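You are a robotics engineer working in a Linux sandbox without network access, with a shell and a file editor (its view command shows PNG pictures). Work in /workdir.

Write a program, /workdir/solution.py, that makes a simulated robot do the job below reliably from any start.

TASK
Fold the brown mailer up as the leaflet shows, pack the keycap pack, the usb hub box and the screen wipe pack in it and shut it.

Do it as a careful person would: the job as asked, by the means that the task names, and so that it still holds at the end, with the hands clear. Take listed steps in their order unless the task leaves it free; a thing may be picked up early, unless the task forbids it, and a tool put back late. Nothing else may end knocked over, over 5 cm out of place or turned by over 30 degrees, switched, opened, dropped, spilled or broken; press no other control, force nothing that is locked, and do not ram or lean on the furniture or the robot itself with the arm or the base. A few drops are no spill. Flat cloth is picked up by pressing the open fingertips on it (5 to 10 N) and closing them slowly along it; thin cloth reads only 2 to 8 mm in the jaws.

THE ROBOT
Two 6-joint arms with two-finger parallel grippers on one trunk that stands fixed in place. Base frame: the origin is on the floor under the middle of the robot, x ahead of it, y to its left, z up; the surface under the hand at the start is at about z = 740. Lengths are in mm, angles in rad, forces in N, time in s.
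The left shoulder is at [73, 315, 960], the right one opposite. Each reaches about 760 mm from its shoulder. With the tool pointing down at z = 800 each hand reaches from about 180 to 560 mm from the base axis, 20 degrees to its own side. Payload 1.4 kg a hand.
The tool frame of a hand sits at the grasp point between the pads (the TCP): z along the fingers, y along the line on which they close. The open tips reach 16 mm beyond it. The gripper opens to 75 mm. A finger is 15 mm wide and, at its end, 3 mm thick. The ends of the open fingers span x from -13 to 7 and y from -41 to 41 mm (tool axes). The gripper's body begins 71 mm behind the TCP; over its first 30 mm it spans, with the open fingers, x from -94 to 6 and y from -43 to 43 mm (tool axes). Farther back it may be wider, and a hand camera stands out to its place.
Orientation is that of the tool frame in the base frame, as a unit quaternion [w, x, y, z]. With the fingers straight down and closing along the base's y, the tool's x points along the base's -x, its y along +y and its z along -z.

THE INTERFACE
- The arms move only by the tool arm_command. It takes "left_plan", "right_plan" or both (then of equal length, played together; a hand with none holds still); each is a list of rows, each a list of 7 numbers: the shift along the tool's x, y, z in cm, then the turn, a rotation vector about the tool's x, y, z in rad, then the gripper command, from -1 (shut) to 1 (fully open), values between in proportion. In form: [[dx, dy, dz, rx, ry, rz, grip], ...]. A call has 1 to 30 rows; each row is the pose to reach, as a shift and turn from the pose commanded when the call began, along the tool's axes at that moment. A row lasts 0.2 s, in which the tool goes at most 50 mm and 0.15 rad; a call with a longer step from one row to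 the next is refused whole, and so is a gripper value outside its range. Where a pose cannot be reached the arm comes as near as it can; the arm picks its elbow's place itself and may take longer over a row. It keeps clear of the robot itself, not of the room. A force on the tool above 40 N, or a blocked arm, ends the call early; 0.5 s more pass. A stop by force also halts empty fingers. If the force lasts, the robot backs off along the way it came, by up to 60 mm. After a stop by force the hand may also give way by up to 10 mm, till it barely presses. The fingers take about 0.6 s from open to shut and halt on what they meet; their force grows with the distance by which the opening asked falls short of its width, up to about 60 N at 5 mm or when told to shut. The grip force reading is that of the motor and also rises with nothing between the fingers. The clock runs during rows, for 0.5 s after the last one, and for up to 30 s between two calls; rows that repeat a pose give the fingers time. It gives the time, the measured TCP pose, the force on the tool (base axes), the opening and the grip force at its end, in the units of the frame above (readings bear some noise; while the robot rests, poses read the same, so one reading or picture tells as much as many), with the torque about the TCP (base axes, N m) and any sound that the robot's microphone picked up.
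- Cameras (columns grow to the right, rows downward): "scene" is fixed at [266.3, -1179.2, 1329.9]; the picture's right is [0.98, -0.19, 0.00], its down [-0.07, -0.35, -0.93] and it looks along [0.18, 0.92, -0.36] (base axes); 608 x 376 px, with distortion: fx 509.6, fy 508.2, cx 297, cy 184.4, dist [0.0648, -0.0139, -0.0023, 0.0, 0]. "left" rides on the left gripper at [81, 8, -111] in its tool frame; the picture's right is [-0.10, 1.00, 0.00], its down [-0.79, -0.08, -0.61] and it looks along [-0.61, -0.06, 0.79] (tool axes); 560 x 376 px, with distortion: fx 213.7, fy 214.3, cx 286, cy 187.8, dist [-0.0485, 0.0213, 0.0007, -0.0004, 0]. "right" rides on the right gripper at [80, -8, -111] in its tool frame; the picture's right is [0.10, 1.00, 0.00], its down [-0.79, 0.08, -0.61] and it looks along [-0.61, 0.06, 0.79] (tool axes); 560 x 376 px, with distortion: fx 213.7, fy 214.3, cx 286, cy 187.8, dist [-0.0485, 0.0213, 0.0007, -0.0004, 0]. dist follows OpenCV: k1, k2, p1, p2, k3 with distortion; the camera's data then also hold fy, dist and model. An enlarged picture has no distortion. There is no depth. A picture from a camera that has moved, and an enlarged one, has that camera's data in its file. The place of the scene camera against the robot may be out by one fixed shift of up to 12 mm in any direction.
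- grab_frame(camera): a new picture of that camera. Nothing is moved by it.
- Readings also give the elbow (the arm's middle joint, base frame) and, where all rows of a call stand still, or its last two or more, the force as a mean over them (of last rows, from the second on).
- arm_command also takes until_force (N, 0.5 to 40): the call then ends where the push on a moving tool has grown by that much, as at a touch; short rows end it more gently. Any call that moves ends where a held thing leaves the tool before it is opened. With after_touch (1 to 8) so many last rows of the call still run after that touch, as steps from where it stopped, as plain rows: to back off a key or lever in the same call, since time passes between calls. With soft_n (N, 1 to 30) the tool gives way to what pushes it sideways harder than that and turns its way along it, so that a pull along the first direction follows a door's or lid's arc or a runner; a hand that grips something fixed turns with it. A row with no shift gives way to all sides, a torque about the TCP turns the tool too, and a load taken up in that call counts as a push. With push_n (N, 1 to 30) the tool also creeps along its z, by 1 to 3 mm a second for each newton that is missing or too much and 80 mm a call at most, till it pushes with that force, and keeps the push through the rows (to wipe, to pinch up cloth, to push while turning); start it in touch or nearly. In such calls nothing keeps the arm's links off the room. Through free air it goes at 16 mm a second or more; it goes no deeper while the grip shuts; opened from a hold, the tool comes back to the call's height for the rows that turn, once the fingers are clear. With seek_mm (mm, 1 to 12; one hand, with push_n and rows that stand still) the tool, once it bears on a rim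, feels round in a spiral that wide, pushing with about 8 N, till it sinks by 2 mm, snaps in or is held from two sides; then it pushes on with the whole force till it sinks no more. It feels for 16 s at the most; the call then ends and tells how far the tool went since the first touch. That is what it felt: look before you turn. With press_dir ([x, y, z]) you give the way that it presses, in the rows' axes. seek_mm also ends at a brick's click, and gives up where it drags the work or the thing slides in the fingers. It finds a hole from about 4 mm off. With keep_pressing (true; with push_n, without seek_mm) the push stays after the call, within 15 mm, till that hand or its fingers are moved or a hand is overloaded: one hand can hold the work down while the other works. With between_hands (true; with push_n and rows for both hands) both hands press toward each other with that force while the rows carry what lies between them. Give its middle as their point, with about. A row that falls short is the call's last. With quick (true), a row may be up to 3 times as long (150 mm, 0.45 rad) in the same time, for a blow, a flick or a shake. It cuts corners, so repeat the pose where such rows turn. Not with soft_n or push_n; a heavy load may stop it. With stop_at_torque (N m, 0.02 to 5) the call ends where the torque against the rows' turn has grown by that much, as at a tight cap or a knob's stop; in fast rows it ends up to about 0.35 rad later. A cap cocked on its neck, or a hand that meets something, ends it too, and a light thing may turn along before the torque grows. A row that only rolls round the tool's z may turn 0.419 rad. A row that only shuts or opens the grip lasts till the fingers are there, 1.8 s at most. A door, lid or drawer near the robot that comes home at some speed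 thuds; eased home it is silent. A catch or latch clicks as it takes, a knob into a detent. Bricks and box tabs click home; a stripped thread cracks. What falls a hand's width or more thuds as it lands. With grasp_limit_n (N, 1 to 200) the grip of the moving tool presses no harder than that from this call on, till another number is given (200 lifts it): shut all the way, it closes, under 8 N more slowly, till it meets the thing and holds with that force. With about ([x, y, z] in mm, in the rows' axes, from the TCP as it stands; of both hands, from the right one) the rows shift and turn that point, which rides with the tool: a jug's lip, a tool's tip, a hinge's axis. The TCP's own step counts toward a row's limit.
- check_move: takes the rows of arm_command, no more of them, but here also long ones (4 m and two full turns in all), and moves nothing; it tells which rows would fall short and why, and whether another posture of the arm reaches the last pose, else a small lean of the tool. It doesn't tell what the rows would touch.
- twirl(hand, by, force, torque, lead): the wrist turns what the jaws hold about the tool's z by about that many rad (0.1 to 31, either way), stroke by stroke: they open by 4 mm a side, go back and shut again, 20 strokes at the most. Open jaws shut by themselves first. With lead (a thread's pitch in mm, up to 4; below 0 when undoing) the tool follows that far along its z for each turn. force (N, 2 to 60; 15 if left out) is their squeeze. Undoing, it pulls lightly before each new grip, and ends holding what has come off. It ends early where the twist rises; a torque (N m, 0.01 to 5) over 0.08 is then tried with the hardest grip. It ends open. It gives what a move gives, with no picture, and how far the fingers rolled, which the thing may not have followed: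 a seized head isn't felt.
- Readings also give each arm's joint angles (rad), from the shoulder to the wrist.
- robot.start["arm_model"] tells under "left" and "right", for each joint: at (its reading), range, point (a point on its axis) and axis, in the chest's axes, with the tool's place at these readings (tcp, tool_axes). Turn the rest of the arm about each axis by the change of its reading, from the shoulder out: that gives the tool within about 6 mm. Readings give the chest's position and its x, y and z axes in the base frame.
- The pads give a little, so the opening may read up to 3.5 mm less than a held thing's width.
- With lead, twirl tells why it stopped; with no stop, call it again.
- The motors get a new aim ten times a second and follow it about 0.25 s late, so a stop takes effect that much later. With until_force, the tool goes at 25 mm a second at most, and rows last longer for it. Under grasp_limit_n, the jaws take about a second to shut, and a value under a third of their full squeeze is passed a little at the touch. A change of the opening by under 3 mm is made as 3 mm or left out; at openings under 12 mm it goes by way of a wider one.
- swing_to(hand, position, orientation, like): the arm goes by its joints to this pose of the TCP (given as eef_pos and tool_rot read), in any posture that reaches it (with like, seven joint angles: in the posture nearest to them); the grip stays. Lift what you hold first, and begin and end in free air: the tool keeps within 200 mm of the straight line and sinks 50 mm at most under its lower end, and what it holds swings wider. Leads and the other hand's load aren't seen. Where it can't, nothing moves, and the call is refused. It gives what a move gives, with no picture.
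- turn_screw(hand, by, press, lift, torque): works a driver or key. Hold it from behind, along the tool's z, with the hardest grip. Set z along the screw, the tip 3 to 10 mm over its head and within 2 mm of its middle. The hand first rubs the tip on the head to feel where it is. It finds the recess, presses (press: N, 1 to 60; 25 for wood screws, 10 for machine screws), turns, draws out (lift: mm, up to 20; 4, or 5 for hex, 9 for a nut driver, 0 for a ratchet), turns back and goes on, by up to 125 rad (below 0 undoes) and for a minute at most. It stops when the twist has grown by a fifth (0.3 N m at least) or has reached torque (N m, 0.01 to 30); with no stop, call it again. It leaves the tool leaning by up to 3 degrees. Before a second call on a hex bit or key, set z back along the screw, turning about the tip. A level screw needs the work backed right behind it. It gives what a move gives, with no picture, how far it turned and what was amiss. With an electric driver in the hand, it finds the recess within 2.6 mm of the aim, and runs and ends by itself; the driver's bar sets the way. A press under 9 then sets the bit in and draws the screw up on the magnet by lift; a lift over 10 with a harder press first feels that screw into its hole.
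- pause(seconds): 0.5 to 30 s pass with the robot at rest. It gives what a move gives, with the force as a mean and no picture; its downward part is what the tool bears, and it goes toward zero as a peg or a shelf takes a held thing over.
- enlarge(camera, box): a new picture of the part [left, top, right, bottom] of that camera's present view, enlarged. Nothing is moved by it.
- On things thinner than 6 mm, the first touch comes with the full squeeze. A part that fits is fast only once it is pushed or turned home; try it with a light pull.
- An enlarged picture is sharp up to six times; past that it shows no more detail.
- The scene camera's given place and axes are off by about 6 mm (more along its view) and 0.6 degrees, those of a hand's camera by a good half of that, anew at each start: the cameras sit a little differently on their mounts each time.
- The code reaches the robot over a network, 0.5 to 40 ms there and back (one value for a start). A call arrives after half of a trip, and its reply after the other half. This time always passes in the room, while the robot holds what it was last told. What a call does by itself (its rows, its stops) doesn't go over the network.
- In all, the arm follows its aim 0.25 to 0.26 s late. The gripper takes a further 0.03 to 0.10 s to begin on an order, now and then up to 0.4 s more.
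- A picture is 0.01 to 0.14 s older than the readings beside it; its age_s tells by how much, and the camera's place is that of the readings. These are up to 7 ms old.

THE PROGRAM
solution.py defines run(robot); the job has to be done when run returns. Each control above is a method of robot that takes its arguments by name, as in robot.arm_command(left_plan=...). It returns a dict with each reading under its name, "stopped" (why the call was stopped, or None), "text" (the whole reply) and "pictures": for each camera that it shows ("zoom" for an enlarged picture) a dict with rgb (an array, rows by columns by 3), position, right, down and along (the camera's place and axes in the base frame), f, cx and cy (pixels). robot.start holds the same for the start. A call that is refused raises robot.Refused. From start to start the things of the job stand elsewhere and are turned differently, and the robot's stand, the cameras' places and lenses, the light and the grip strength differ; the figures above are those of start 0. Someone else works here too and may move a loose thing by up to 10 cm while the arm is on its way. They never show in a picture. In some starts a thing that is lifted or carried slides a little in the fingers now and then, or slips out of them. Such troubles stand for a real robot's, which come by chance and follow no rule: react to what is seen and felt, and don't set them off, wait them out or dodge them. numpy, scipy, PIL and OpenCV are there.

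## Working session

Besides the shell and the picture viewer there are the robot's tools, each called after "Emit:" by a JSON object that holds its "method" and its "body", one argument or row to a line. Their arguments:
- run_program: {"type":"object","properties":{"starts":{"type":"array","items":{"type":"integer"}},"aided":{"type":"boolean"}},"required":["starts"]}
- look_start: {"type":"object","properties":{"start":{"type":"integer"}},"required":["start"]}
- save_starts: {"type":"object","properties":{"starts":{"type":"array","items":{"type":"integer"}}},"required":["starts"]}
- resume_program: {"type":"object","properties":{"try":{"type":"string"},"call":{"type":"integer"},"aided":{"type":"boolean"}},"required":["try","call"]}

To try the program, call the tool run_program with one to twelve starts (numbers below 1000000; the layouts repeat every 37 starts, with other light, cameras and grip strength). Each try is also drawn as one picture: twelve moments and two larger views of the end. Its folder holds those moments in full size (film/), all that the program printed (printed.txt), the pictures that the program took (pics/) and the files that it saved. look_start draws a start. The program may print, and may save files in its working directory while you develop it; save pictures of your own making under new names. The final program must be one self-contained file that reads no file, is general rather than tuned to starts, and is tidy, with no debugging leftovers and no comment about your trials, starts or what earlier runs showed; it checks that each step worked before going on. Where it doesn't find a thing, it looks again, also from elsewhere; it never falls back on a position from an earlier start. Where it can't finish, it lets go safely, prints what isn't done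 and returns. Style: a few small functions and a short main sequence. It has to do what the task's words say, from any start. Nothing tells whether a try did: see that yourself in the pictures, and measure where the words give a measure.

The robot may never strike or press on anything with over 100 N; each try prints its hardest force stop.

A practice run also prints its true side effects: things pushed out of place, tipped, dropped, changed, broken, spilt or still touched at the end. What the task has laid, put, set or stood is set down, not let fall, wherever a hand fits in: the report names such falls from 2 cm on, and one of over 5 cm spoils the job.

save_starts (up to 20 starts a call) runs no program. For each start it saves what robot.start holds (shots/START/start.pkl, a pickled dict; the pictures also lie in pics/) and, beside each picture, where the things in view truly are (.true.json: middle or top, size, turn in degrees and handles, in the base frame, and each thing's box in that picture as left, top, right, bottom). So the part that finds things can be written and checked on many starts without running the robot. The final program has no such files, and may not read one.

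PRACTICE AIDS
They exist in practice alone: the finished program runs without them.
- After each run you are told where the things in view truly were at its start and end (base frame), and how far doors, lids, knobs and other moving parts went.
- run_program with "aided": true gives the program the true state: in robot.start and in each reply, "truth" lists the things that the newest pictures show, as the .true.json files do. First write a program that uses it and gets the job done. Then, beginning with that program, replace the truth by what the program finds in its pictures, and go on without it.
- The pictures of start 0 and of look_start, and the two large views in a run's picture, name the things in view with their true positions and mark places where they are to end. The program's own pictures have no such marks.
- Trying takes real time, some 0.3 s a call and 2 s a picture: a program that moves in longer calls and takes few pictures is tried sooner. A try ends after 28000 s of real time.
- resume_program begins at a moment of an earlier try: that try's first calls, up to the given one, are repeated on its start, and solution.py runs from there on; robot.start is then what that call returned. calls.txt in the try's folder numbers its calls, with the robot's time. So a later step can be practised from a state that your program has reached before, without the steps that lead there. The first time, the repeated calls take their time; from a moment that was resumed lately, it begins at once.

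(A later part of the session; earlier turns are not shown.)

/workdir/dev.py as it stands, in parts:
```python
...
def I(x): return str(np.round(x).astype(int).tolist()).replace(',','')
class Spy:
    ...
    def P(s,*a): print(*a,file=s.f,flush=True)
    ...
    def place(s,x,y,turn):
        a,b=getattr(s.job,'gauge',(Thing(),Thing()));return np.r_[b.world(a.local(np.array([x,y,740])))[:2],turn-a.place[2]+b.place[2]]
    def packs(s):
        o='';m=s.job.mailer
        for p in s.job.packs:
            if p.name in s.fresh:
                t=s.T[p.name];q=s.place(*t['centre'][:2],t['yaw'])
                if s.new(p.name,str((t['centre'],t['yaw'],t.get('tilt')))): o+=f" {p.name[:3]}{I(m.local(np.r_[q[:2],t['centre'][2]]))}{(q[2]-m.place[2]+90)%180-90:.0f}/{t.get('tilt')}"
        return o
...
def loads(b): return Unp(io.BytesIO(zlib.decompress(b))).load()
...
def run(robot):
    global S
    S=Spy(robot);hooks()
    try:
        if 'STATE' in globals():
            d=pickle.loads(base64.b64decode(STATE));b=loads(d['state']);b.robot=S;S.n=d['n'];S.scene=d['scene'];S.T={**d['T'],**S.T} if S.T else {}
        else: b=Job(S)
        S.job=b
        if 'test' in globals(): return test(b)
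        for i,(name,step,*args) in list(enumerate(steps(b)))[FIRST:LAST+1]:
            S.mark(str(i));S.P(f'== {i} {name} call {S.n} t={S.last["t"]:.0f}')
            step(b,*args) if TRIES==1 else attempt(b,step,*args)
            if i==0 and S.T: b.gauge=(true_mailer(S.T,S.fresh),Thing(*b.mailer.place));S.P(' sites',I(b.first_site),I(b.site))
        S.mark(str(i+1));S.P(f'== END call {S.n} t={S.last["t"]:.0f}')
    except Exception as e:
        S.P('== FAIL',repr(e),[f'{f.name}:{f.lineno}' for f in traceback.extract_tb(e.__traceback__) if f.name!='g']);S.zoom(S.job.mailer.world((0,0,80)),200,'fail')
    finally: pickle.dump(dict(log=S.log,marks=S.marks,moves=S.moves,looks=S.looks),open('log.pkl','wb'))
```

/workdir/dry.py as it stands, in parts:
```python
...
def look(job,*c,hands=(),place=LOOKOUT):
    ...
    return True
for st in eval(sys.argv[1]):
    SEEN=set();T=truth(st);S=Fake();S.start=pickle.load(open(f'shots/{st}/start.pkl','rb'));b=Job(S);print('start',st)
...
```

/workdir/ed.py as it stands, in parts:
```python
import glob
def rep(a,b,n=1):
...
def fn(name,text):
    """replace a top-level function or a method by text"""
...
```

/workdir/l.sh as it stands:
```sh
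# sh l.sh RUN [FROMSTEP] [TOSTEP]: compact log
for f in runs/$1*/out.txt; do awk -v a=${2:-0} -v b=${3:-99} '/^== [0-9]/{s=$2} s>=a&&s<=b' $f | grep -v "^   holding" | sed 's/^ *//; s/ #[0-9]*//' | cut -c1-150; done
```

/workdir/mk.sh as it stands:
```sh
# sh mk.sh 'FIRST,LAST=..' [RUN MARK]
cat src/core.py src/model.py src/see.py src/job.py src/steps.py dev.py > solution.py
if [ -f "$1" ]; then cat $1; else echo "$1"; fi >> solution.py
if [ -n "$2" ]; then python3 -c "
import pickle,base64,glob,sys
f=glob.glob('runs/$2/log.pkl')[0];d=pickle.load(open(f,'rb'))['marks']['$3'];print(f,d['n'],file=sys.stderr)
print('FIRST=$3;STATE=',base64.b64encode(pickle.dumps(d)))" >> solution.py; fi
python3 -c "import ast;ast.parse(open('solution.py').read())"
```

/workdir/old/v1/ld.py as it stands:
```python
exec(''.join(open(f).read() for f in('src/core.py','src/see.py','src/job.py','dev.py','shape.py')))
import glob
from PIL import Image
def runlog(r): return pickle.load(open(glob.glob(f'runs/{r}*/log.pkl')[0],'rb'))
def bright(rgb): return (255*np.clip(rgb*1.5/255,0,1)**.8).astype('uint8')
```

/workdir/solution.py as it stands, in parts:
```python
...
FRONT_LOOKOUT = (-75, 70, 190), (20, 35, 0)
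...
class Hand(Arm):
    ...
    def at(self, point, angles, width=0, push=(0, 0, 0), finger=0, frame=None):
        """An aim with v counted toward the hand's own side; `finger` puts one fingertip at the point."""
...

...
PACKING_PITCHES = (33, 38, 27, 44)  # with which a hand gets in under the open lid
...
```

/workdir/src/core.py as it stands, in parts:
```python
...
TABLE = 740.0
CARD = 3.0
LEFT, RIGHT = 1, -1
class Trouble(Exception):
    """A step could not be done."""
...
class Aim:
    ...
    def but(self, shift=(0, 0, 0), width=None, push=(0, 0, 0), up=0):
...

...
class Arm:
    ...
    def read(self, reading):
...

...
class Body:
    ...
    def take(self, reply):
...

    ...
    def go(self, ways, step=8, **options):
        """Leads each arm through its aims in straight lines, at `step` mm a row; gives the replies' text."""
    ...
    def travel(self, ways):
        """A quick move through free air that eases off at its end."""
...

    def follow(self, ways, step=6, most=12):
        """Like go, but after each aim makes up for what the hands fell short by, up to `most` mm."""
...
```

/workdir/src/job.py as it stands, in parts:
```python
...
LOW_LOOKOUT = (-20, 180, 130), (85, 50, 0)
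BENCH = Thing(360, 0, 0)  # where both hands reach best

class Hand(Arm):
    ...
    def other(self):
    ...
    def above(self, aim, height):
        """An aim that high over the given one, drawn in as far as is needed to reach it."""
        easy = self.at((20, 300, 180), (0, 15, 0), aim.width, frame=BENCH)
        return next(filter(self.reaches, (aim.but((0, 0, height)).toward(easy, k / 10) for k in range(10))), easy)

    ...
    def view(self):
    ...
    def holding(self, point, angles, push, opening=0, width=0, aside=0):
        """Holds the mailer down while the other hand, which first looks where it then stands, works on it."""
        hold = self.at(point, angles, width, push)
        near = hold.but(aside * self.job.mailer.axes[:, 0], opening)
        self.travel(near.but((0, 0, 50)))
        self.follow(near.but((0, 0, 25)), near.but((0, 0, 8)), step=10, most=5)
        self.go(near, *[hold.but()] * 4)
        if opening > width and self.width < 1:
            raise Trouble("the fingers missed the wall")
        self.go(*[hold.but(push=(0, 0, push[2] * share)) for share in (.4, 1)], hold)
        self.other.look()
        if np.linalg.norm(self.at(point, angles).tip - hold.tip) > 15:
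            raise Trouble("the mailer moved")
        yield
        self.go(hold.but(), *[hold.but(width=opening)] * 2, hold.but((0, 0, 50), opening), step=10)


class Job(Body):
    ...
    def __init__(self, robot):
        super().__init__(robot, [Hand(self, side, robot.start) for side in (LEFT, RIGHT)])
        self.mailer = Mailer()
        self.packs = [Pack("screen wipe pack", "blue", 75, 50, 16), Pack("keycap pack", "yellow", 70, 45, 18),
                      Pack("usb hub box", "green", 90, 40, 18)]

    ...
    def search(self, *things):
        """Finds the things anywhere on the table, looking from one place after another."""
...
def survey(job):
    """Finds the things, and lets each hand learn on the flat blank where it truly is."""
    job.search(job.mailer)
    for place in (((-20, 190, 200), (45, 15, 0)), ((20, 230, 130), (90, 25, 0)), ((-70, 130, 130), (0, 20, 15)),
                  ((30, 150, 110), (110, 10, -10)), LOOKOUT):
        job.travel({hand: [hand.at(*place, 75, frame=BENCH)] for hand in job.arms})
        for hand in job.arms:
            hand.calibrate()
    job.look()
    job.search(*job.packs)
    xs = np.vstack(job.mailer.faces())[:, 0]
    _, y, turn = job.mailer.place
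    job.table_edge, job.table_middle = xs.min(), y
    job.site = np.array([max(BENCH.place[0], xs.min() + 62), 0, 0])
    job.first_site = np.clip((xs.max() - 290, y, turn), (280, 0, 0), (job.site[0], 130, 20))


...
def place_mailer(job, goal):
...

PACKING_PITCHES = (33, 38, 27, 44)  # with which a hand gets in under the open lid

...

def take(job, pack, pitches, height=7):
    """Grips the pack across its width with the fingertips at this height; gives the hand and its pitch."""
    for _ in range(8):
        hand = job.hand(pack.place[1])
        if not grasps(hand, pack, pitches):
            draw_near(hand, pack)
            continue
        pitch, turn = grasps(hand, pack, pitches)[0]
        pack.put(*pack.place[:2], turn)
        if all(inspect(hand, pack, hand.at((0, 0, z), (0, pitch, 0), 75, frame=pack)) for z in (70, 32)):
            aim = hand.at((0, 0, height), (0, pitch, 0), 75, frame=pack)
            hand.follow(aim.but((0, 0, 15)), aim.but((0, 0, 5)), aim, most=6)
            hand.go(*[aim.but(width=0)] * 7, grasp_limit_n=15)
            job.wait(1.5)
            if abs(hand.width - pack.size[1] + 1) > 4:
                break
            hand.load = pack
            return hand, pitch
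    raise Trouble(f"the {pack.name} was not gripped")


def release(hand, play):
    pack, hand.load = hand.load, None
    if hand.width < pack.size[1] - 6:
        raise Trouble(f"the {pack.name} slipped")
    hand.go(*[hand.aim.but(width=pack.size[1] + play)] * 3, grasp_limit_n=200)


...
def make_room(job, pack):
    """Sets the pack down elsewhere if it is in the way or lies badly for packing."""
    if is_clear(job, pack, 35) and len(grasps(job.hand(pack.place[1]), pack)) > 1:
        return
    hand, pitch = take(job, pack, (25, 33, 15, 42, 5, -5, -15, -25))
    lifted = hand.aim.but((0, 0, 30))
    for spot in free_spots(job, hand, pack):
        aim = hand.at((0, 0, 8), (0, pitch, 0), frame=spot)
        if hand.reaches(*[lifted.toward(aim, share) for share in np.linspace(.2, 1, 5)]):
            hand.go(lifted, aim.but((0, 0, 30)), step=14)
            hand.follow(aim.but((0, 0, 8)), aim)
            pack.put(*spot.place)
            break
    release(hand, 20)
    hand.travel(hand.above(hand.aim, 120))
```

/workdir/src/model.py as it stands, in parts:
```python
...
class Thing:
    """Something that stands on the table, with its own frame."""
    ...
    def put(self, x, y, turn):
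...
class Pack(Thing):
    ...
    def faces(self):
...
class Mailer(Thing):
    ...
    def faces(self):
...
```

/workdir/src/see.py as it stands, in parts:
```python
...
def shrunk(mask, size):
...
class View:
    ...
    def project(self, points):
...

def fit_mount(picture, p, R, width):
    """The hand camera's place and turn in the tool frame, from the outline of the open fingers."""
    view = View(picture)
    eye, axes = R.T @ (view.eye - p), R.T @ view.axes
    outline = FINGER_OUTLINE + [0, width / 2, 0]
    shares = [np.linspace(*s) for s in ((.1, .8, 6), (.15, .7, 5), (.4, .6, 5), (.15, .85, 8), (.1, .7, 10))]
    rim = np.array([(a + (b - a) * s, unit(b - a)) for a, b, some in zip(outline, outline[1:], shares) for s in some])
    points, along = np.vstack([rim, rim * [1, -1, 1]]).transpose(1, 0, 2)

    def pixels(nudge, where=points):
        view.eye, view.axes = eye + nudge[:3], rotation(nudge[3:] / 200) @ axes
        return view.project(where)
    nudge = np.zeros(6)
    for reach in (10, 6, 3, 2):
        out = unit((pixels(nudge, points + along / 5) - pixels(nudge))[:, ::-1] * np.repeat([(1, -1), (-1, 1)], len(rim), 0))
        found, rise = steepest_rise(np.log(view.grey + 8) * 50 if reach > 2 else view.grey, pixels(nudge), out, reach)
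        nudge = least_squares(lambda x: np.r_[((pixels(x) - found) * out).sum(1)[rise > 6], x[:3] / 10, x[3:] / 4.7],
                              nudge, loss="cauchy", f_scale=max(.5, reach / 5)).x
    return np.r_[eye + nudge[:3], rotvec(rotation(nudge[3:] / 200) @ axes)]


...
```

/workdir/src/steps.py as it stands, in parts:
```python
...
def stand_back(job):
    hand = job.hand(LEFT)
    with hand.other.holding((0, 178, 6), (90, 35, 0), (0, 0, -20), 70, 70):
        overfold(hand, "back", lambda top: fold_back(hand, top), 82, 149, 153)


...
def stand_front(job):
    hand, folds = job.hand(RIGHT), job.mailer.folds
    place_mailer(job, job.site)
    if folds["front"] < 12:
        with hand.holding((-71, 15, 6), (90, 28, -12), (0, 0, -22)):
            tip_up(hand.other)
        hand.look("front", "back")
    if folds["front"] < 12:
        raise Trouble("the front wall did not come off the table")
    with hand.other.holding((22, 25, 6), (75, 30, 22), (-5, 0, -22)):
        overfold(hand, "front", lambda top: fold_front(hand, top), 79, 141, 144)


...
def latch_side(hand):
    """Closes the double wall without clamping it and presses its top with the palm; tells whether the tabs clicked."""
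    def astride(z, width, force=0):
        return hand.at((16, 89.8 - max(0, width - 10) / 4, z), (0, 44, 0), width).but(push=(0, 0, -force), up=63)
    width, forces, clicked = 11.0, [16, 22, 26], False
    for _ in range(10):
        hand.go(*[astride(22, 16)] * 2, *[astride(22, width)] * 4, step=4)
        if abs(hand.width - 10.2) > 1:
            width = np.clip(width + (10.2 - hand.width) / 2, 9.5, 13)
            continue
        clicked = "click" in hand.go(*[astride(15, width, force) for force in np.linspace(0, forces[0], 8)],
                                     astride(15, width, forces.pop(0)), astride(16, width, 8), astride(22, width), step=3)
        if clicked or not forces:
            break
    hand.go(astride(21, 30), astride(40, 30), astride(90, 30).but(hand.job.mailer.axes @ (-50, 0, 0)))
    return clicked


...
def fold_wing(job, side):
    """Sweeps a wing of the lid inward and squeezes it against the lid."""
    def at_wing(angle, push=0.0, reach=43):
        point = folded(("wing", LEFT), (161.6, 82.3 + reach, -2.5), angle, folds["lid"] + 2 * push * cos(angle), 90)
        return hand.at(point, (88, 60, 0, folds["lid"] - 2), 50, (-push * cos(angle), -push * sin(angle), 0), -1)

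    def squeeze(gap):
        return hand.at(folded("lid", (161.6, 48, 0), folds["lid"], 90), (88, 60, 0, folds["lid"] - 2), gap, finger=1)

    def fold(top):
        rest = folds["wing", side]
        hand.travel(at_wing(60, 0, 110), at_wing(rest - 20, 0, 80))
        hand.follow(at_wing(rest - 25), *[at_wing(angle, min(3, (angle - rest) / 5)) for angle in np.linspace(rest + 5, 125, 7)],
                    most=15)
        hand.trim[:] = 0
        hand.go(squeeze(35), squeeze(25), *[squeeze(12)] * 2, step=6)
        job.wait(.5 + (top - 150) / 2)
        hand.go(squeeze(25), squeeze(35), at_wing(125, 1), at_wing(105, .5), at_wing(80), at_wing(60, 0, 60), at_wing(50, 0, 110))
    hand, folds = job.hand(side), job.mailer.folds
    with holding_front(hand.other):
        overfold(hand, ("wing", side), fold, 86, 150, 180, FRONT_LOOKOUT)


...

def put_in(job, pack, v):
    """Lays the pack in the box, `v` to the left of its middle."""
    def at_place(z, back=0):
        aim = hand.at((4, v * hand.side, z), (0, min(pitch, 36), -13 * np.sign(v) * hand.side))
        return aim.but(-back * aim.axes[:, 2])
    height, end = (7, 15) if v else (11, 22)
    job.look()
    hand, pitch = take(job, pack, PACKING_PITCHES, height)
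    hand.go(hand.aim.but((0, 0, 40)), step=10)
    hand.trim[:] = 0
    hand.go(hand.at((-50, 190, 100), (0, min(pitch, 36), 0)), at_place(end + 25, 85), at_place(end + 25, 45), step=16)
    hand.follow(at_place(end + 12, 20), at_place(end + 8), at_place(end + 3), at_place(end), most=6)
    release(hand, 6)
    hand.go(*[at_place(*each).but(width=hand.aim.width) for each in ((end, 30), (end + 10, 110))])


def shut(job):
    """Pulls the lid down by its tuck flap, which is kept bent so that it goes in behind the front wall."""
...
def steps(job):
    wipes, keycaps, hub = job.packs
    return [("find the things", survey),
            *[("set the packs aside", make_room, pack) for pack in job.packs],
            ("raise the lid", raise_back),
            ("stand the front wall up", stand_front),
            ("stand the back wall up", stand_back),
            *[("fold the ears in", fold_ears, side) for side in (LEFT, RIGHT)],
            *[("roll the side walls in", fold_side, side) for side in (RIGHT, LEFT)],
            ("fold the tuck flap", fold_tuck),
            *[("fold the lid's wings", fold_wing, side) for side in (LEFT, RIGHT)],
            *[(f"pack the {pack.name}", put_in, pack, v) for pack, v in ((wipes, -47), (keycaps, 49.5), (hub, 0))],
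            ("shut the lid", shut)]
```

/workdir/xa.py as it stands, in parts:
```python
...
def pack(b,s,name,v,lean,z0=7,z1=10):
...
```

```bash
cd /workdir && cat ld.py t15.py && ls runs | tail -20 && ls runs/074_start0 && du -sh runs && df -h . | tail -1
```

```text
for _f in('src/core.py','src/model.py','src/see.py','src/job.py','src/steps.py','dev.py','shape.py'): exec(compile(open(_f).read(),_f,'exec'))
import glob
from PIL import Image
def runlog(r): return pickle.load(open((glob.glob(f'runs/{r}/log.pkl')+glob.glob(f'runs/{r}*/log.pkl'))[0],'rb'))
def bright(rgb): return (255*np.clip(rgb*1.5/255,0,1)**.8).astype('uint8')
def pic(l): return {**l['pic'],'rgb':cv2.imdecode(l['pic']['rgb'],1)}
def sheet(ims,cols=3,name='v/m.png',scale=1):
    ims=[cv2.resize(i,ims[0].shape[1::-1]) for i in ims];ims=ims+[ims[0]*0]*(-len(ims)%cols);im=np.vstack([np.hstack(ims[i:i+cols]) for i in range(0,len(ims),cols)])
    Image.fromarray(cv2.resize(im,None,fx=scale,fy=scale,interpolation=cv2.INTER_AREA)).save(name)
def getview(l):
    b=loads(l['state']);h=b.hand(1 if l['cam']=='left' else -1);b.robot=types.SimpleNamespace(grab_frame=lambda camera:{'pictures':{camera:pic(l)}});return h.view(),b,h
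def resid(v,faces,colour='brown'):
    f=Fit([v],colour,None,[0],[1]);s=v.silhouette(faces);seen=f.seen[0];k=f.known[0]
    im=np.stack([seen,.5*(seen+s),s],2)*.6+.4*((seen+s)>0)[...,None]*abs(seen-s)[...,None]*np.stack([seen,0*s,s],2)
    im=np.where(k[...,None]>0,im,.2+.1*s[...,None]);return np.uint8(im*255)
exec(open('ld.py').read())
d=runlog('074');L=[l for l in d['log'] if l['n']>452]
print([(l['n'],l['cam']) for l in L])
sheet([bright(pic(l)['rgb']) for l in L if l['n'] in(455,457,482,484) or l['n']>485 or 454<l['n']<459][:6],3)
060_start22
061_start0
061_start17
061_start22
062_start0
063_start0
064_start0
065_start0
065_start14
065_start22
065_start3
066_start0
067_start0
068_start0
069_start0
070_start0
071_start0
072_start0
073_start0
074_start0
calls.txt
film
film.png
log.pkl
out.txt
pics
printed.txt
solution.py
1.3G	runs
/dev/vda        252G  3.1G   79G   4% /
```

```bash
cd /workdir && cat > e.py <<'EOF'
from ed import *
rep('''def fit_mount(''','''def table_edge(views, farthest):
    """How far ahead the table begins: the last line across the views at which the ground changes in brightness."""
    xs = np.arange(200, max(farthest, 230), 2.0)
    grid = np.stack(np.broadcast_arrays(xs[:, None], np.arange(-240, 241, 4), TABLE), -1)
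    ground = np.hstack([map_coordinates(np.where(shrunk(view.background, 5), np.log(view.grey), np.nan).T,
                                        view.project(grid).transpose(2, 0, 1), order=1, cval=np.nan) for view in views])
    rises = np.ma.masked_invalid(ground[4:] - ground[:-4])
    return xs[:-4][(abs(np.ma.median(rises, 1).filled(0)) > .09) & (rises.count(1) > 20)].max(initial=xs[0])


def fit_mount(''')
rep('''    job.look()
    job.search(*job.packs)
    xs = np.vstack(job.mailer.faces())[:, 0]
    _, y, turn = job.mailer.place
    job.table_edge, job.table_middle = xs.min(), y
    job.site = np.array([max(BENCH.place[0], xs.min() + 62), 0, 0])
    job.first_site = np.clip((xs.max() - 290, y, turn), (280, 0, 0), (job.site[0], 130, 20))
''','''    job.look()
    x, y, turn = job.mailer.place
    job.table_edge, job.table_middle = table_edge([hand.view() for hand in job.arms], min(x - 60, 370)), y
    job.site = np.array([max(370, job.table_edge + 68), 0, 0])
    job.first_site = np.clip((np.vstack(job.mailer.faces())[:, 0].max() - 290, y, turn),
                             (max(280, job.table_edge + 58), 0, 0), (job.site[0] - 10, 130, 20))
    job.search(*job.packs)
''')
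rep('''        if opening > width and self.width < 1:
            raise Trouble("the fingers missed the wall")
''','''        if opening > width:
            if self.width < 1:
                raise Trouble("the fingers missed the wall")
            self.job.mailer.put(*self.job.site)
            hold = self.at(point, angles, width, push)
            self.follow(hold.but(), step=4, most=5)
''')
rep('''    place_mailer(job, job.site)
    if folds["front"] < 12:''','''    place_mailer(job, np.maximum(job.site, (job.table_edge + 100, 0, 0)))
    if folds["front"] < 12:''')
rep('''    hand = job.hand(LEFT)
    with hand.other.holding((0, 178, 6)''','''    hand = job.hand(LEFT)
    place_mailer(job, job.site)
    with hand.other.holding((0, 178, 6)''')
rep("astride(90, 30).but(hand.job.mailer.axes @ (-50, 0, 0)))","astride(85, 30).but((-20, 0, 0)), astride(100, 30).but((-20, 40 * hand.side, 0)))")
rep("fold, 86, 150, 180, FRONT_LOOKOUT)","fold, 80, 150, 180, FRONT_LOOKOUT)")
fn('put_in','''
def put_in(job, pack, v):
    """Lays the pack in the box, `v` to the left of its middle."""
    def at_place(z, back=0):
        aim = hand.at((4, v * hand.side, z), (0, min(pitch, 36), -.3 * v * hand.side))
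        return aim.but(-back * aim.axes[:, 2])
    height, end = (7, 16) if abs(v) > 20 else (11, 20)
    job.look()
    hand, pitch = take(job, pack, PACKING_PITCHES, height)
    hand.other.travel(hand.other.at(*REST, frame=BENCH))
    hand.go(hand.aim.but((0, 0, 40)), step=10)
    hand.trim[:] = 0
    hand.go(hand.at((-10, 200, 110), (0, min(pitch, 36), 0)), at_place(end + 25, 85), at_place(end + 25, 45), step=16)
    hand.follow(at_place(end + 12, 20), at_place(end + 8), at_place(end + 3), at_place(end), most=6)
    release(hand, 6)
    hand.go(*[at_place(*each).but(width=hand.aim.width) for each in ((end, 30), (end + 10, 110))])
''')
rep("((wipes, -47), (keycaps, 49.5), (hub, 0))","((wipes, -50.5), (keycaps, 53), (hub, 2.5))")
rep('''BENCH = Thing(''','''REST = (20, 300, 180), (0, 15, 0)
BENCH = Thing(''')
rep("easy = self.at((20, 300, 180), (0, 15, 0), aim.width, frame=BENCH)","easy = self.at(*REST, aim.width, frame=BENCH)")
rep("S.P(' sites',I(b.first_site),I(b.site))","S.P(' sites',I(b.first_site),I(b.site),'edge',b.table_edge)")
EOF
python3 e.py && python3 - <<'EOF'
s=open('/workdir/dry.py').read()
s=s.replace("for st in eval(sys.argv[1]):","def table_edge(v,f): return 336 if st in(27,28) else 286 if st in(6,7,14,20,29,30,34) else 240 if st in (0,2,10,11,19,21,22,31,32,35,36) else 200\nfor st in eval(sys.argv[1]):")
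open('/workdir/dry.py','w').write(s)
EOF
time python3 dry.py '[0,27,28,14]' 0 17 q 2>&1 | cut -c1-220
```

```text
start 0
  moved screen wipe pack [451 -262 -85] [455 -300 10]
start 27
  moved screen wipe pack [429 -260 69] [491 -300 10]
  moved usb hub box [599 349 87] [391 520 24]
  shut:338 10 {'ease': (-4.93, '[0 0 1 4 5]')}
start 28
  moved keycap pack [581 314 97] [531 320 -8]
  moved usb hub box [397 313 -120] [391 380 4]
  shut:338 10 {'ease': (-4.93, '[0 0 1 4 5]')}
start 14
  moved usb hub box [552 203 -135] [541 420 4]
real	1m23.609s
user	1m17.246s
sys	0m6.331s
```

```bash
cd /workdir && sh mk.sh "LAST=17;TRIES=1;FINE=('shut',)" 074_start0 14
```

```text
runs/074_start0/log.pkl 402
```

Emit:
{"method": "resume_program", "body": {
  "try": "074_start0",
  "call": 402,
  "aided": true
}}

```text
start 0: the program ran to its end; ended at 1015 s after 122 calls; force stops 0; side effects: none; picture: runs/075_start0/film.png
truly, at the start (base frame, mm): brown mailer middle [417.0, 91.0, 741.0], turned -55.0 degrees; keycap pack middle [545.0, 467.0, 749.0], turned 97.0 degrees; brown mailer inside top [420.0, 93.0, 743.0], turned -55.0 degrees; usb hub box middle [441.0, 410.0, 749.0], turned 167.0 degrees; screen wipe pack middle [451.0, -262.0, 748.0], turned -85.0 degrees; brown mailer front wall middle [345.0, 40.0, 741.0], turned to 0.0 degrees (shut 90.0, open 0.0); brown mailer right front ear middle [412.0, -53.0, 741.0], turned to -0.0 degrees (shut 90.0, open 0.0); brown mailer left front ear middle [279.0, 135.0, 741.0], turned to -0.0 degrees (shut 90.0, open 0.0); brown mailer right outer wall middle [489.0, -11.0, 741.0], turned to -0.0 degrees (shut 90.0, open 0.0); brown mailer left outer wall middle [344.0, 193.0, 741.0], turned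 to -0.0 degrees (shut 90.0, open 0.0); brown mailer right wall top middle [509.0, -40.0, 741.0], turned to 0.0 degrees (shut 90.0, open 0.0); brown mailer left wall top middle [324.0, 221.0, 741.0], turned to 0.0 degrees (shut 90.0, open 0.0); brown mailer right inner wall middle [529.0, -68.0, 741.0], turned to 0.0 degrees (shut 90.0, open 0.0); brown mailer back wall middle [489.0, 142.0, 741.0], turned to -0.0 degrees (shut 90.0, open 0.0); brown mailer left inner wall middle [304.0, 249.0, 741.0], turned to 0.0 degrees (shut 90.0, open 0.0); brown mailer right back ear middle [554.0, 47.0, 741.0], turned to 0.0 degrees (shut 90.0, open 0.0)
truly, at the end (base frame, mm): brown mailer middle [387.0, -9.0, 741.0], turned -90.0 degrees; brown mailer right wall top middle [386.0, -100.0, 805.0], turned to 88.4 degrees (shut 90.0, open 0.0); brown mailer left wall top middle [387.0, 81.0, 805.0], turned to 85.7 degrees (shut 90.0, open 0.0); brown mailer right lid wing middle [385.0, -90.0, 789.0], turned to 93.3 degrees (shut 90.0, open 0.0); brown mailer right outer wall middle [386.0, -103.0, 773.0], turned to 89.6 degrees (shut 90.0, open 0.0); brown mailer left outer wall middle [387.0, 84.0, 773.0], turned to 89.6 degrees (shut 90.0, open 0.0); brown mailer left lid wing middle [386.0, 64.0, 791.0], turned to 111.6 degrees (shut 90.0, open 0.0); brown mailer lid middle [388.0, -9.0, 812.0], turned to 81.9 degrees (shut 90.0, open 0.0); brown mailer tuck flap middle [334.0, -9.0, 791.0], turned to 96.5 degrees (shut 90.0, open 0.0); brown mailer front wall middle [330.0, -9.0, 773.0], turned to 89.3 degrees (shut 90.0, open 0.0); brown mailer back wall middle [443.0, -10.0, 773.0], turned to 90.4 degrees (shut 90.0, open 0.0); leaflet middle [774.0, -237.0, 873.0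], turned -86.0 degrees
truly, parts that move: brown mailer front wall turns from 90 (shut) to 0 (open) degrees: 0 at the start, 0 to 91.6 on the way, 89.3 at the end; brown mailer right front ear turns from 90 (shut) to 0 (open) degrees: -0 at the start, -0.9 to 146.1 on the way, 89.5 at the end; brown mailer left front ear turns from 90 (shut) to 0 (open) degrees: -0 at the start, -0.9 to 148.2 on the way, 89.5 at the end; brown mailer right outer wall turns from 90 (shut) to 0 (open) degrees: -0 at the start, -0.1 to 90.4 on the way, 89.6 at the end; brown mailer left outer wall turns from 90 (shut) to 0 (open) degrees: -0 at the start, -0 to 89.7 on the way, 89.6 at the end; brown mailer right wall top turns from 90 (shut) to 0 (open) degrees: 0 at the start, -0.3 to 89.7 on the way, 88.4 at the end; brown mailer left wall top turns from 90 (shut) to 0 (open) degrees: 0 at the start, 0 to 86.2 on the way, 85.7 at the end; brown mailer right inner wall turns from 90 (shut) to 0 (open) degrees: 0 at the start, 0 to 109.8 on the way, 90.9 at the end
```

```bash
cd /workdir && sh l.sh 075 14 17
```

```text
== 14 pack the screen wipe pack call 402 t=820
look 0 [374 -9 1] a=0.94 err[ 0.2 0.3 -0.4] F=90(91) B=91(91) Lid=-11(-11) T=59(57) lfe=90(90) lbe=90(90) lo=90(90) lt=90(86) li=90(94) lw=91(99) rfe=
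locate screen True [450 -301 10] err[-2.8 -0.5  0.4]
locate screen True [450 -301 11] err[-3.6 -0.6  1.2]
take L[-33 147 199]e[-3 -3 -1]w0 R[70 -293 5]e[-3 0 -2]w73 M[0 0 0] B=91 F=91 lbe=90 lfe=90 li=94 lw=99 lo=90 lt=86 Lid=-11 rbe=90 ri=91 ro=90 T=57 sc
take R[74 -293 8]e[2 0 1]w49
wait
put_in L[8 308 179]e[-1 0 -1]w0 rfe=90 rw=93 rt=88
put_in L[7 308 178]e[-2 0 -2]w0 R[77 -293 49]e[4 0 2]w49 scr[78 -293 49]9/0
put_in L[7 309 178]e[-2 0 -2]w0 R[-26 -41 77]e[-5 -1 0]w49 M[1 0 0] scr[-24 -40 78]-1/15
put_in R[6 -49 21]e[2 2 5]w49f9 scr[7 -46 22]-2/16
release R[4 -50 14]e[0 1 -2]w56 scr[6 -48 11]-1/0
put_in R[-58 -30 109]e[-2 -3 -6]w56 M[-1 0 1] scr[3 -49 11]1/0
== 15 pack the keycap pack call 428 t=860
look 0 [372 -10 1] a=0.93 err[-1. -0.4 -0.3] F=90(91) B=91(91) Lid=-12(-11) T=59(57)
locate keycap True [531 462 -83] err[-0.9 -1.5 -0. ]
locate keycap True [530 462 -83] err[-2.1 -1.7 -0.3]
take L[175 470 12]e[5 3 5]w74 R[-31 -149 198]e[-1 -1 -2]w0 M[1 0 0] B=90
take L[171 465 7]e[2 -3 0]w47 key[172 469 9]-85/0
wait L[171 465 7]e[2 -3 0]w44 key[173 469 9]-85/0
put_in R[0 -289 179]e[-1 2 -1]w0
put_in L[173 465 48]e[4 -2 1]w44 R[-1 -289 179]e[-2 1 -1]w0 key[175 469 51]-85/1
put_in L[-24 46 76]e[-4 3 -2]w44 key[-22 45 78]0/17
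put_in L[6 52 19]e[2 -1 3]w44 M[5 -1 -2] lw=98 scr[8 -50 11]-2/0 key[8 51 22]2/18
release L[7 52 14]e[3 -1 -2]w51 M[6 -2 -2] lw=96 scr[8 -51 11]-2/0 key[8 52 12]1/0
put_in L[-57 24 107]e[-1 -3 -7]w51 M[1 -2 -2] B=91 F=90 scr[4 -52 11]-2/0 key[4 51 12]1/0
== 16 pack the usb hub box call 455 t=906
look 0 [374 -11 -1] a=0.94 err[ 0.8 0.2 -0.4] F=90(91) B=91(91) Lid=-12(-11) T=59(57)
locate usb hu True [426 408 -14] err[-1.4  1.4 -1. ]
locate usb hu True [425 409 -14] err[-2.7  1.9 -1.2]
take L[44 418 10]e[0 -3 -1]w73 R[-27 -151 198]e[-2 -1 -2]w0 M[-1 0 0] B=90
take L[43 420 10]e[-2 0 -1]w44
wait L[43 420 10]e[-2 0 -1]w39
put_in L[43 421 10]e[-2 0 -1]w39 R[10 -288 179]e[-2 1 -1]w0 F=91
put_in L[45 421 52]e[1 1 1]w39 R[9 -289 179]e[-2 0 -1]w0 usb[50 420 51]-12/1
put_in L[-25 11 74]e[-5 9 -9]w39 M[-1 -1 0] F=90 lw=99 usb[-23 10 73]1/3
put_in L[5 0 19]e[1 -3 -1]w39 M[-1 -2 0] scr[4 -51 11]1/0 key[0 52 12]4/0 usb[5 -1 19]-1/9
release L[4 3 17]e[0 0 -3]w46 scr[4 -53 11]1/0 key[0 53 12]4/0 usb[4 -1 12]-1/0
put_in L[-58 7 116]e[-2 5 -6]w46 key[-2 55 12]1/0 usb[4 2 12]-1/0
== 17 shut the lid call 482 t=949
look 0 [372 -12 -1] a=0.94 err[-0.7 0.9 -0.4] F=90(91) Lid=-12(-11) T=59(57)
look l [372 -13 -1] a=0.89 err[-0.6 -0.3 -0.5] F=90(90) B=91(90) Lid=-13(-11) T=61(57)
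shut L[90 14 227]e[-1 -1 6]w46 R[-9 -90 68]e[1 0 -2]w0 M[1 0 0] usb[6 5 12]-1/0
shut L[73 15 205]e[-2 0 -3]w46
shut L[70 14 202]e[-2 -1 -3]w46 Lid=-10 T=59
shut L[49 16 188]e[1 1 -4]w46 Lid=-3 T=77
shut L[27 16 174]e[0 1 -1]w46 B=91 Lid=7 T=85
shut L[13 16 164]e[2 1 2]w46 Lid=16 T=89
shut L[-2 16 150]e[3 1 4]w46 M[1 0 1] Lid=25 T=92
shut L[-21 15 132]e[-4 0 2]w46 Lid=38 T=94
shut L[-28 14 113]e[-5 -1 0]w46 Lid=49 T=101
shut L[-31 14 100]e[-2 -1 -1]w46 Lid=55 T=106
shut L[-32 14 90]e[-1 -1 -3]w46 Lid=62 T=108
shut L[-34 15 82]e[1 0 -1]w46 Lid=67
shut
. L[-33 15 82]e[3 0 2]w50 Lid=66 T=105
. L[-29 13 84]e[14 -2 6]w50 F=89 Lid=68 T=104
shut L[-32 14 80]e[13 -1 7]w50 Lid=79 T=99
. L[-42 18 96]e[4 3 -2]w50 M[1 1 1] Lid=78
. L[-31 17 95]e[-1 2 -4]w20
. L[-30 17 85]e[0 2 16]w21f16 Lid=79
shut L[-30 18 85]e[0 3 16]w21f20 T=98 key[1 57 12]1/0
wait L[-30 18 81]e[0 3 12]w21 M[1 0 1] lw=110 Lid=82 T=96 key[2 52 12]1/0
. L[-30 17 81]e[0 2 12]w21f13 lw=111
shut L[-29 20 106]e[1 5 -3]w20 R[-9 -90 68]e[1 1 -2]w0 M[1 1 1] lw=112
look 0 [373 -12 -1] a=0.95 err[ 0.5 -0.4 -0.1] F=89(89) B=91(91) Lid=82(82) T=89(96) lw=91(112)
== FAIL Trouble('the lid stands open') ['run:1384', 'shut:1211']
```

View /workdir/runs/075_start0/film.png

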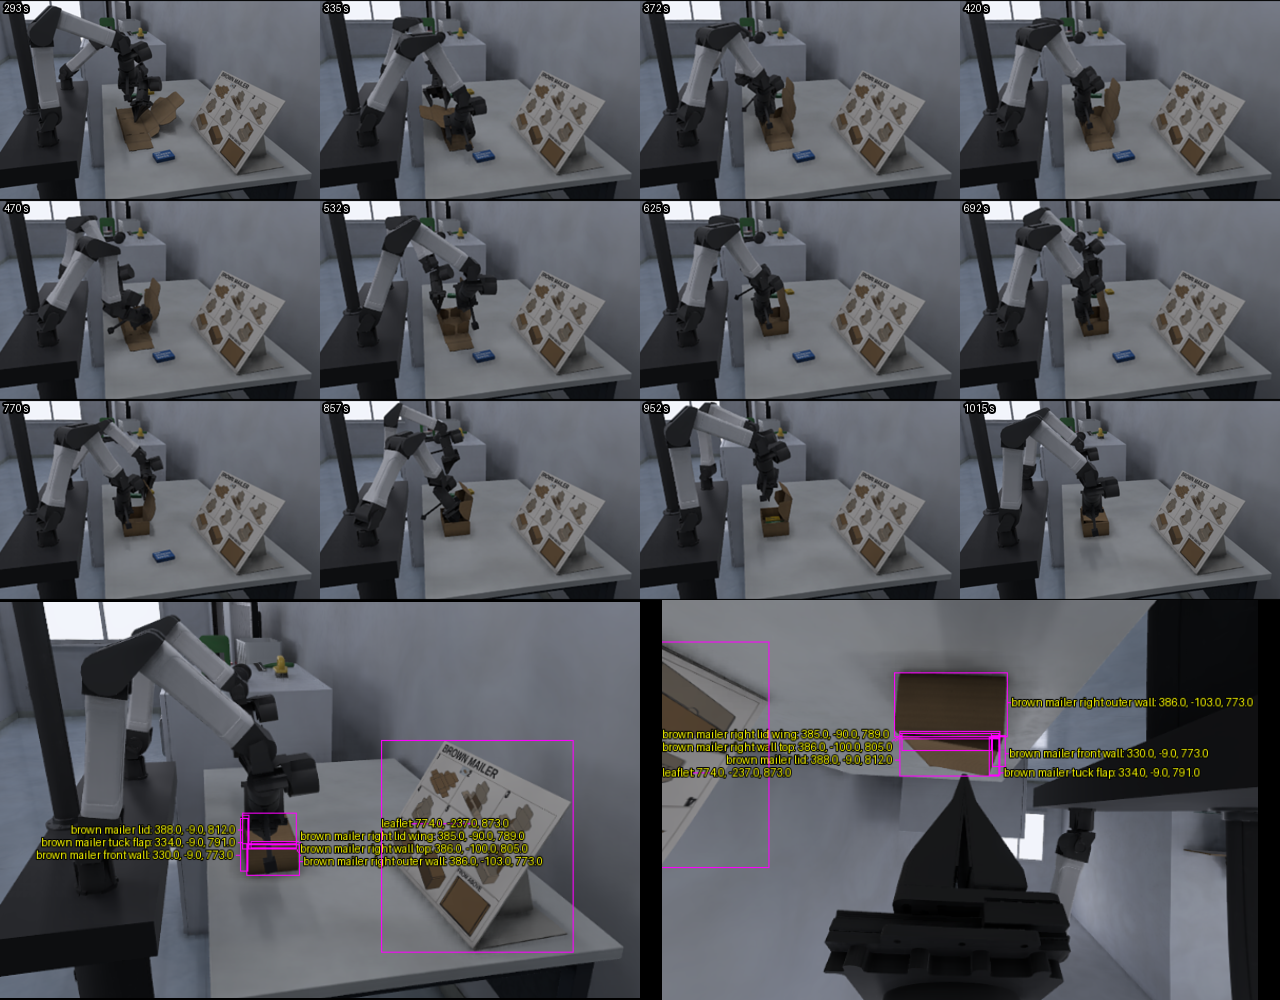

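```bash
cd /workdir && cat > e.py <<'EOF'
from ed import *
fn('put_in','''
def put_in(job, pack, first, last, hover):
    """Lowers the pack into the box `first` to the left of its middle, and slides it up to its neighbour, to `last`."""
    def at_place(v, above, back=0):
        aim = hand.at((4, v * hand.side, CARD + GRIP_HEIGHT + hover + above), (0, min(pitch, 36), -.27 * v * hand.side))
        return aim.but(-back * aim.axes[:, 2])
    job.look()
    hand, pitch = take(job, pack, PACKING_PITCHES)
    hand.other.travel(hand.other.at(*REST, frame=BENCH))
    hand.go(hand.aim.but((0, 0, 40)), step=10)
    hand.trim[:] = 0
    hand.go(hand.at((-10, 200, 110), (0, min(pitch, 36), 0)), at_place(first, 22, 85), at_place(first, 22, 45), step=16)
    hand.follow(at_place(first, 12, 20), at_place(first, 8), at_place(first, 0), at_place((first + last) / 2, 0),
                at_place(last, 0), most=6)
    release(hand, 6, at_place(last + 3, 0))
    hand.go(*[at_place(last + 3, *each).but(width=hand.aim.width) for each in ((10, 10), (10, 110))])
''')
rep('''            *[(f"pack the {pack.name}", put_in, pack, v) for pack, v in ((wipes, -50.5), (keycaps, 53), (hub, 2.5))],
''','''            *[(f"pack the {pack.name}", put_in, pack, *way) for pack, way in zip(job.packs, PACKING_WAYS)],
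''')
rep("    wipes, keycaps, hub = job.packs\n","")
rep('''Pack("keycap pack", "yellow", 70, 45, 18),
                      Pack("usb hub box", "green", 90, 40, 18)]''','''Pack("usb hub box", "green", 90, 40, 18),
                      Pack("keycap pack", "yellow", 70, 45, 18)]''')
rep('''def put_in(''','''PACKING_WAYS = (-38, -38, 2), (20, 3, 7), (53, 46, 11)


def put_in(''')
rep('''def take(job, pack, pitches, height=7):
    """Grips the pack across its width with the fingertips at this height; gives the hand and its pitch."""''','''def take(job, pack, pitches):
    """Grips the pack across its width; gives the hand and its pitch."""''')
rep("aim = hand.at((0, 0, height), (0, pitch, 0), 75, frame=pack)","aim = hand.at((0, 0, GRIP_HEIGHT), (0, pitch, 0), 75, frame=pack)")
rep("aim = hand.at((0, 0, 8), (0, pitch, 0), frame=spot)","aim = hand.at((0, 0, GRIP_HEIGHT + 1), (0, pitch, 0), frame=spot)")
rep("PACKING_PITCHES = (","GRIP_HEIGHT = 10\nPACKING_PITCHES = (")
rep("def release(hand, play):","def release(hand, play, aim):")
rep("hand.go(*[hand.aim.but(width=pack.size[1] + play)] * 3, grasp_limit_n=200)","hand.go(*[aim.but(width=pack.size[1] + play)] * 3, grasp_limit_n=200)")
rep("release(hand, 20)","release(hand, 20, hand.aim)")
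rep("b=loads(d['state']);","b=loads(d['state']);b.packs.sort(key=lambda p:p.colour);")
EOF
python3 e.py && sh mk.sh "LAST=17;TRIES=1" 074_start0 14
```

```text
runs/074_start0/log.pkl 402
```

Emit:
{"method": "resume_program", "body": {
  "try": "074_start0",
  "call": 402,
  "aided": true
}}

```text
start 0: the program ran to its end; ended at 1013 s after 117 calls; force stops 0; side effects: none; picture: runs/076_start0/film.png
truly, at the start (base frame, mm): brown mailer middle [417.0, 91.0, 741.0], turned -55.0 degrees; keycap pack middle [545.0, 467.0, 749.0], turned 97.0 degrees; brown mailer inside top [420.0, 93.0, 743.0], turned -55.0 degrees; usb hub box middle [441.0, 410.0, 749.0], turned 167.0 degrees; screen wipe pack middle [451.0, -262.0, 748.0], turned -85.0 degrees; brown mailer front wall middle [345.0, 40.0, 741.0], turned to 0.0 degrees (shut 90.0, open 0.0); brown mailer right front ear middle [412.0, -53.0, 741.0], turned to -0.0 degrees (shut 90.0, open 0.0); brown mailer left front ear middle [279.0, 135.0, 741.0], turned to -0.0 degrees (shut 90.0, open 0.0); brown mailer right outer wall middle [489.0, -11.0, 741.0], turned to -0.0 degrees (shut 90.0, open 0.0); brown mailer left outer wall middle [344.0, 193.0, 741.0], turned to -0.0 degrees (shut 90.0, open 0.0); brown mailer right wall top middle [509.0, -40.0, 741.0], turned to 0.0 degrees (shut 90.0, open 0.0); brown mailer left wall top middle [324.0, 221.0, 741.0], turned to 0.0 degrees (shut 90.0, open 0.0); brown mailer right inner wall middle [529.0, -68.0, 741.0], turned to 0.0 degrees (shut 90.0, open 0.0); brown mailer back wall middle [489.0, 142.0, 741.0], turned to -0.0 degrees (shut 90.0, open 0.0); brown mailer left inner wall middle [304.0, 249.0, 741.0], turned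 to 0.0 degrees (shut 90.0, open 0.0); brown mailer right back ear middle [554.0, 47.0, 741.0], turned to 0.0 degrees (shut 90.0, open 0.0)
truly, at the end (base frame, mm): brown mailer middle [390.0, -6.0, 741.0], turned -88.0 degrees; brown mailer right wall top middle [392.0, -96.0, 805.0], turned to 88.4 degrees (shut 90.0, open 0.0); brown mailer left wall top middle [388.0, 85.0, 805.0], turned to 85.7 degrees (shut 90.0, open 0.0); brown mailer right outer wall middle [392.0, -99.0, 773.0], turned to 89.6 degrees (shut 90.0, open 0.0); brown mailer left outer wall middle [387.0, 88.0, 773.0], turned to 89.6 degrees (shut 90.0, open 0.0); brown mailer right inner wall middle [392.0, -92.0, 774.0], turned to 90.9 degrees (shut 90.0, open 0.0); brown mailer left inner wall middle [388.0, 81.0, 774.0], turned to 93.6 degrees (shut 90.0, open 0.0); brown mailer lid middle [390.0, -6.0, 802.0], turned to 91.5 degrees (shut 90.0, open 0.0); brown mailer front wall middle [333.0, -7.0, 773.0], turned to 89.5 degrees (shut 90.0, open 0.0); leaflet middle [774.0, -237.0, 873.0], turned -86.0 degrees
truly, parts that move: brown mailer front wall turns from 90 (shut) to 0 (open) degrees: 0 at the start, 0 to 91.1 on the way, 89.5 at the end; brown mailer right front ear turns from 90 (shut) to 0 (open) degrees: -0 at the start, -0 to 89.5 on the way, 89.5 at the end; brown mailer left front ear turns from 90 (shut) to 0 (open) degrees: -0 at the start, -0 to -0 on the way, -0 at the end; brown mailer right outer wall turns from 90 (shut) to 0 (open) degrees: -0 at the start, -0 to 90.4 on the way, 89.6 at the end; brown mailer left outer wall turns from 90 (shut) to 0 (open) degrees: -0 at the start, -0 to 89.6 on the way, 89.6 at the end; brown mailer right wall top turns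 from 90 (shut) to 0 (open) degrees: 0 at the start, 0 to 88.5 on the way, 88.4 at the end; brown mailer left wall top turns from 90 (shut) to 0 (open) degrees: 0 at the start, 0 to 85.7 on the way, 85.7 at the end; brown mailer right inner wall turns from 90 (shut) to 0 (open) degrees: 0 at the start, 0 to 90.9 on the way, 90.9 at the end
```

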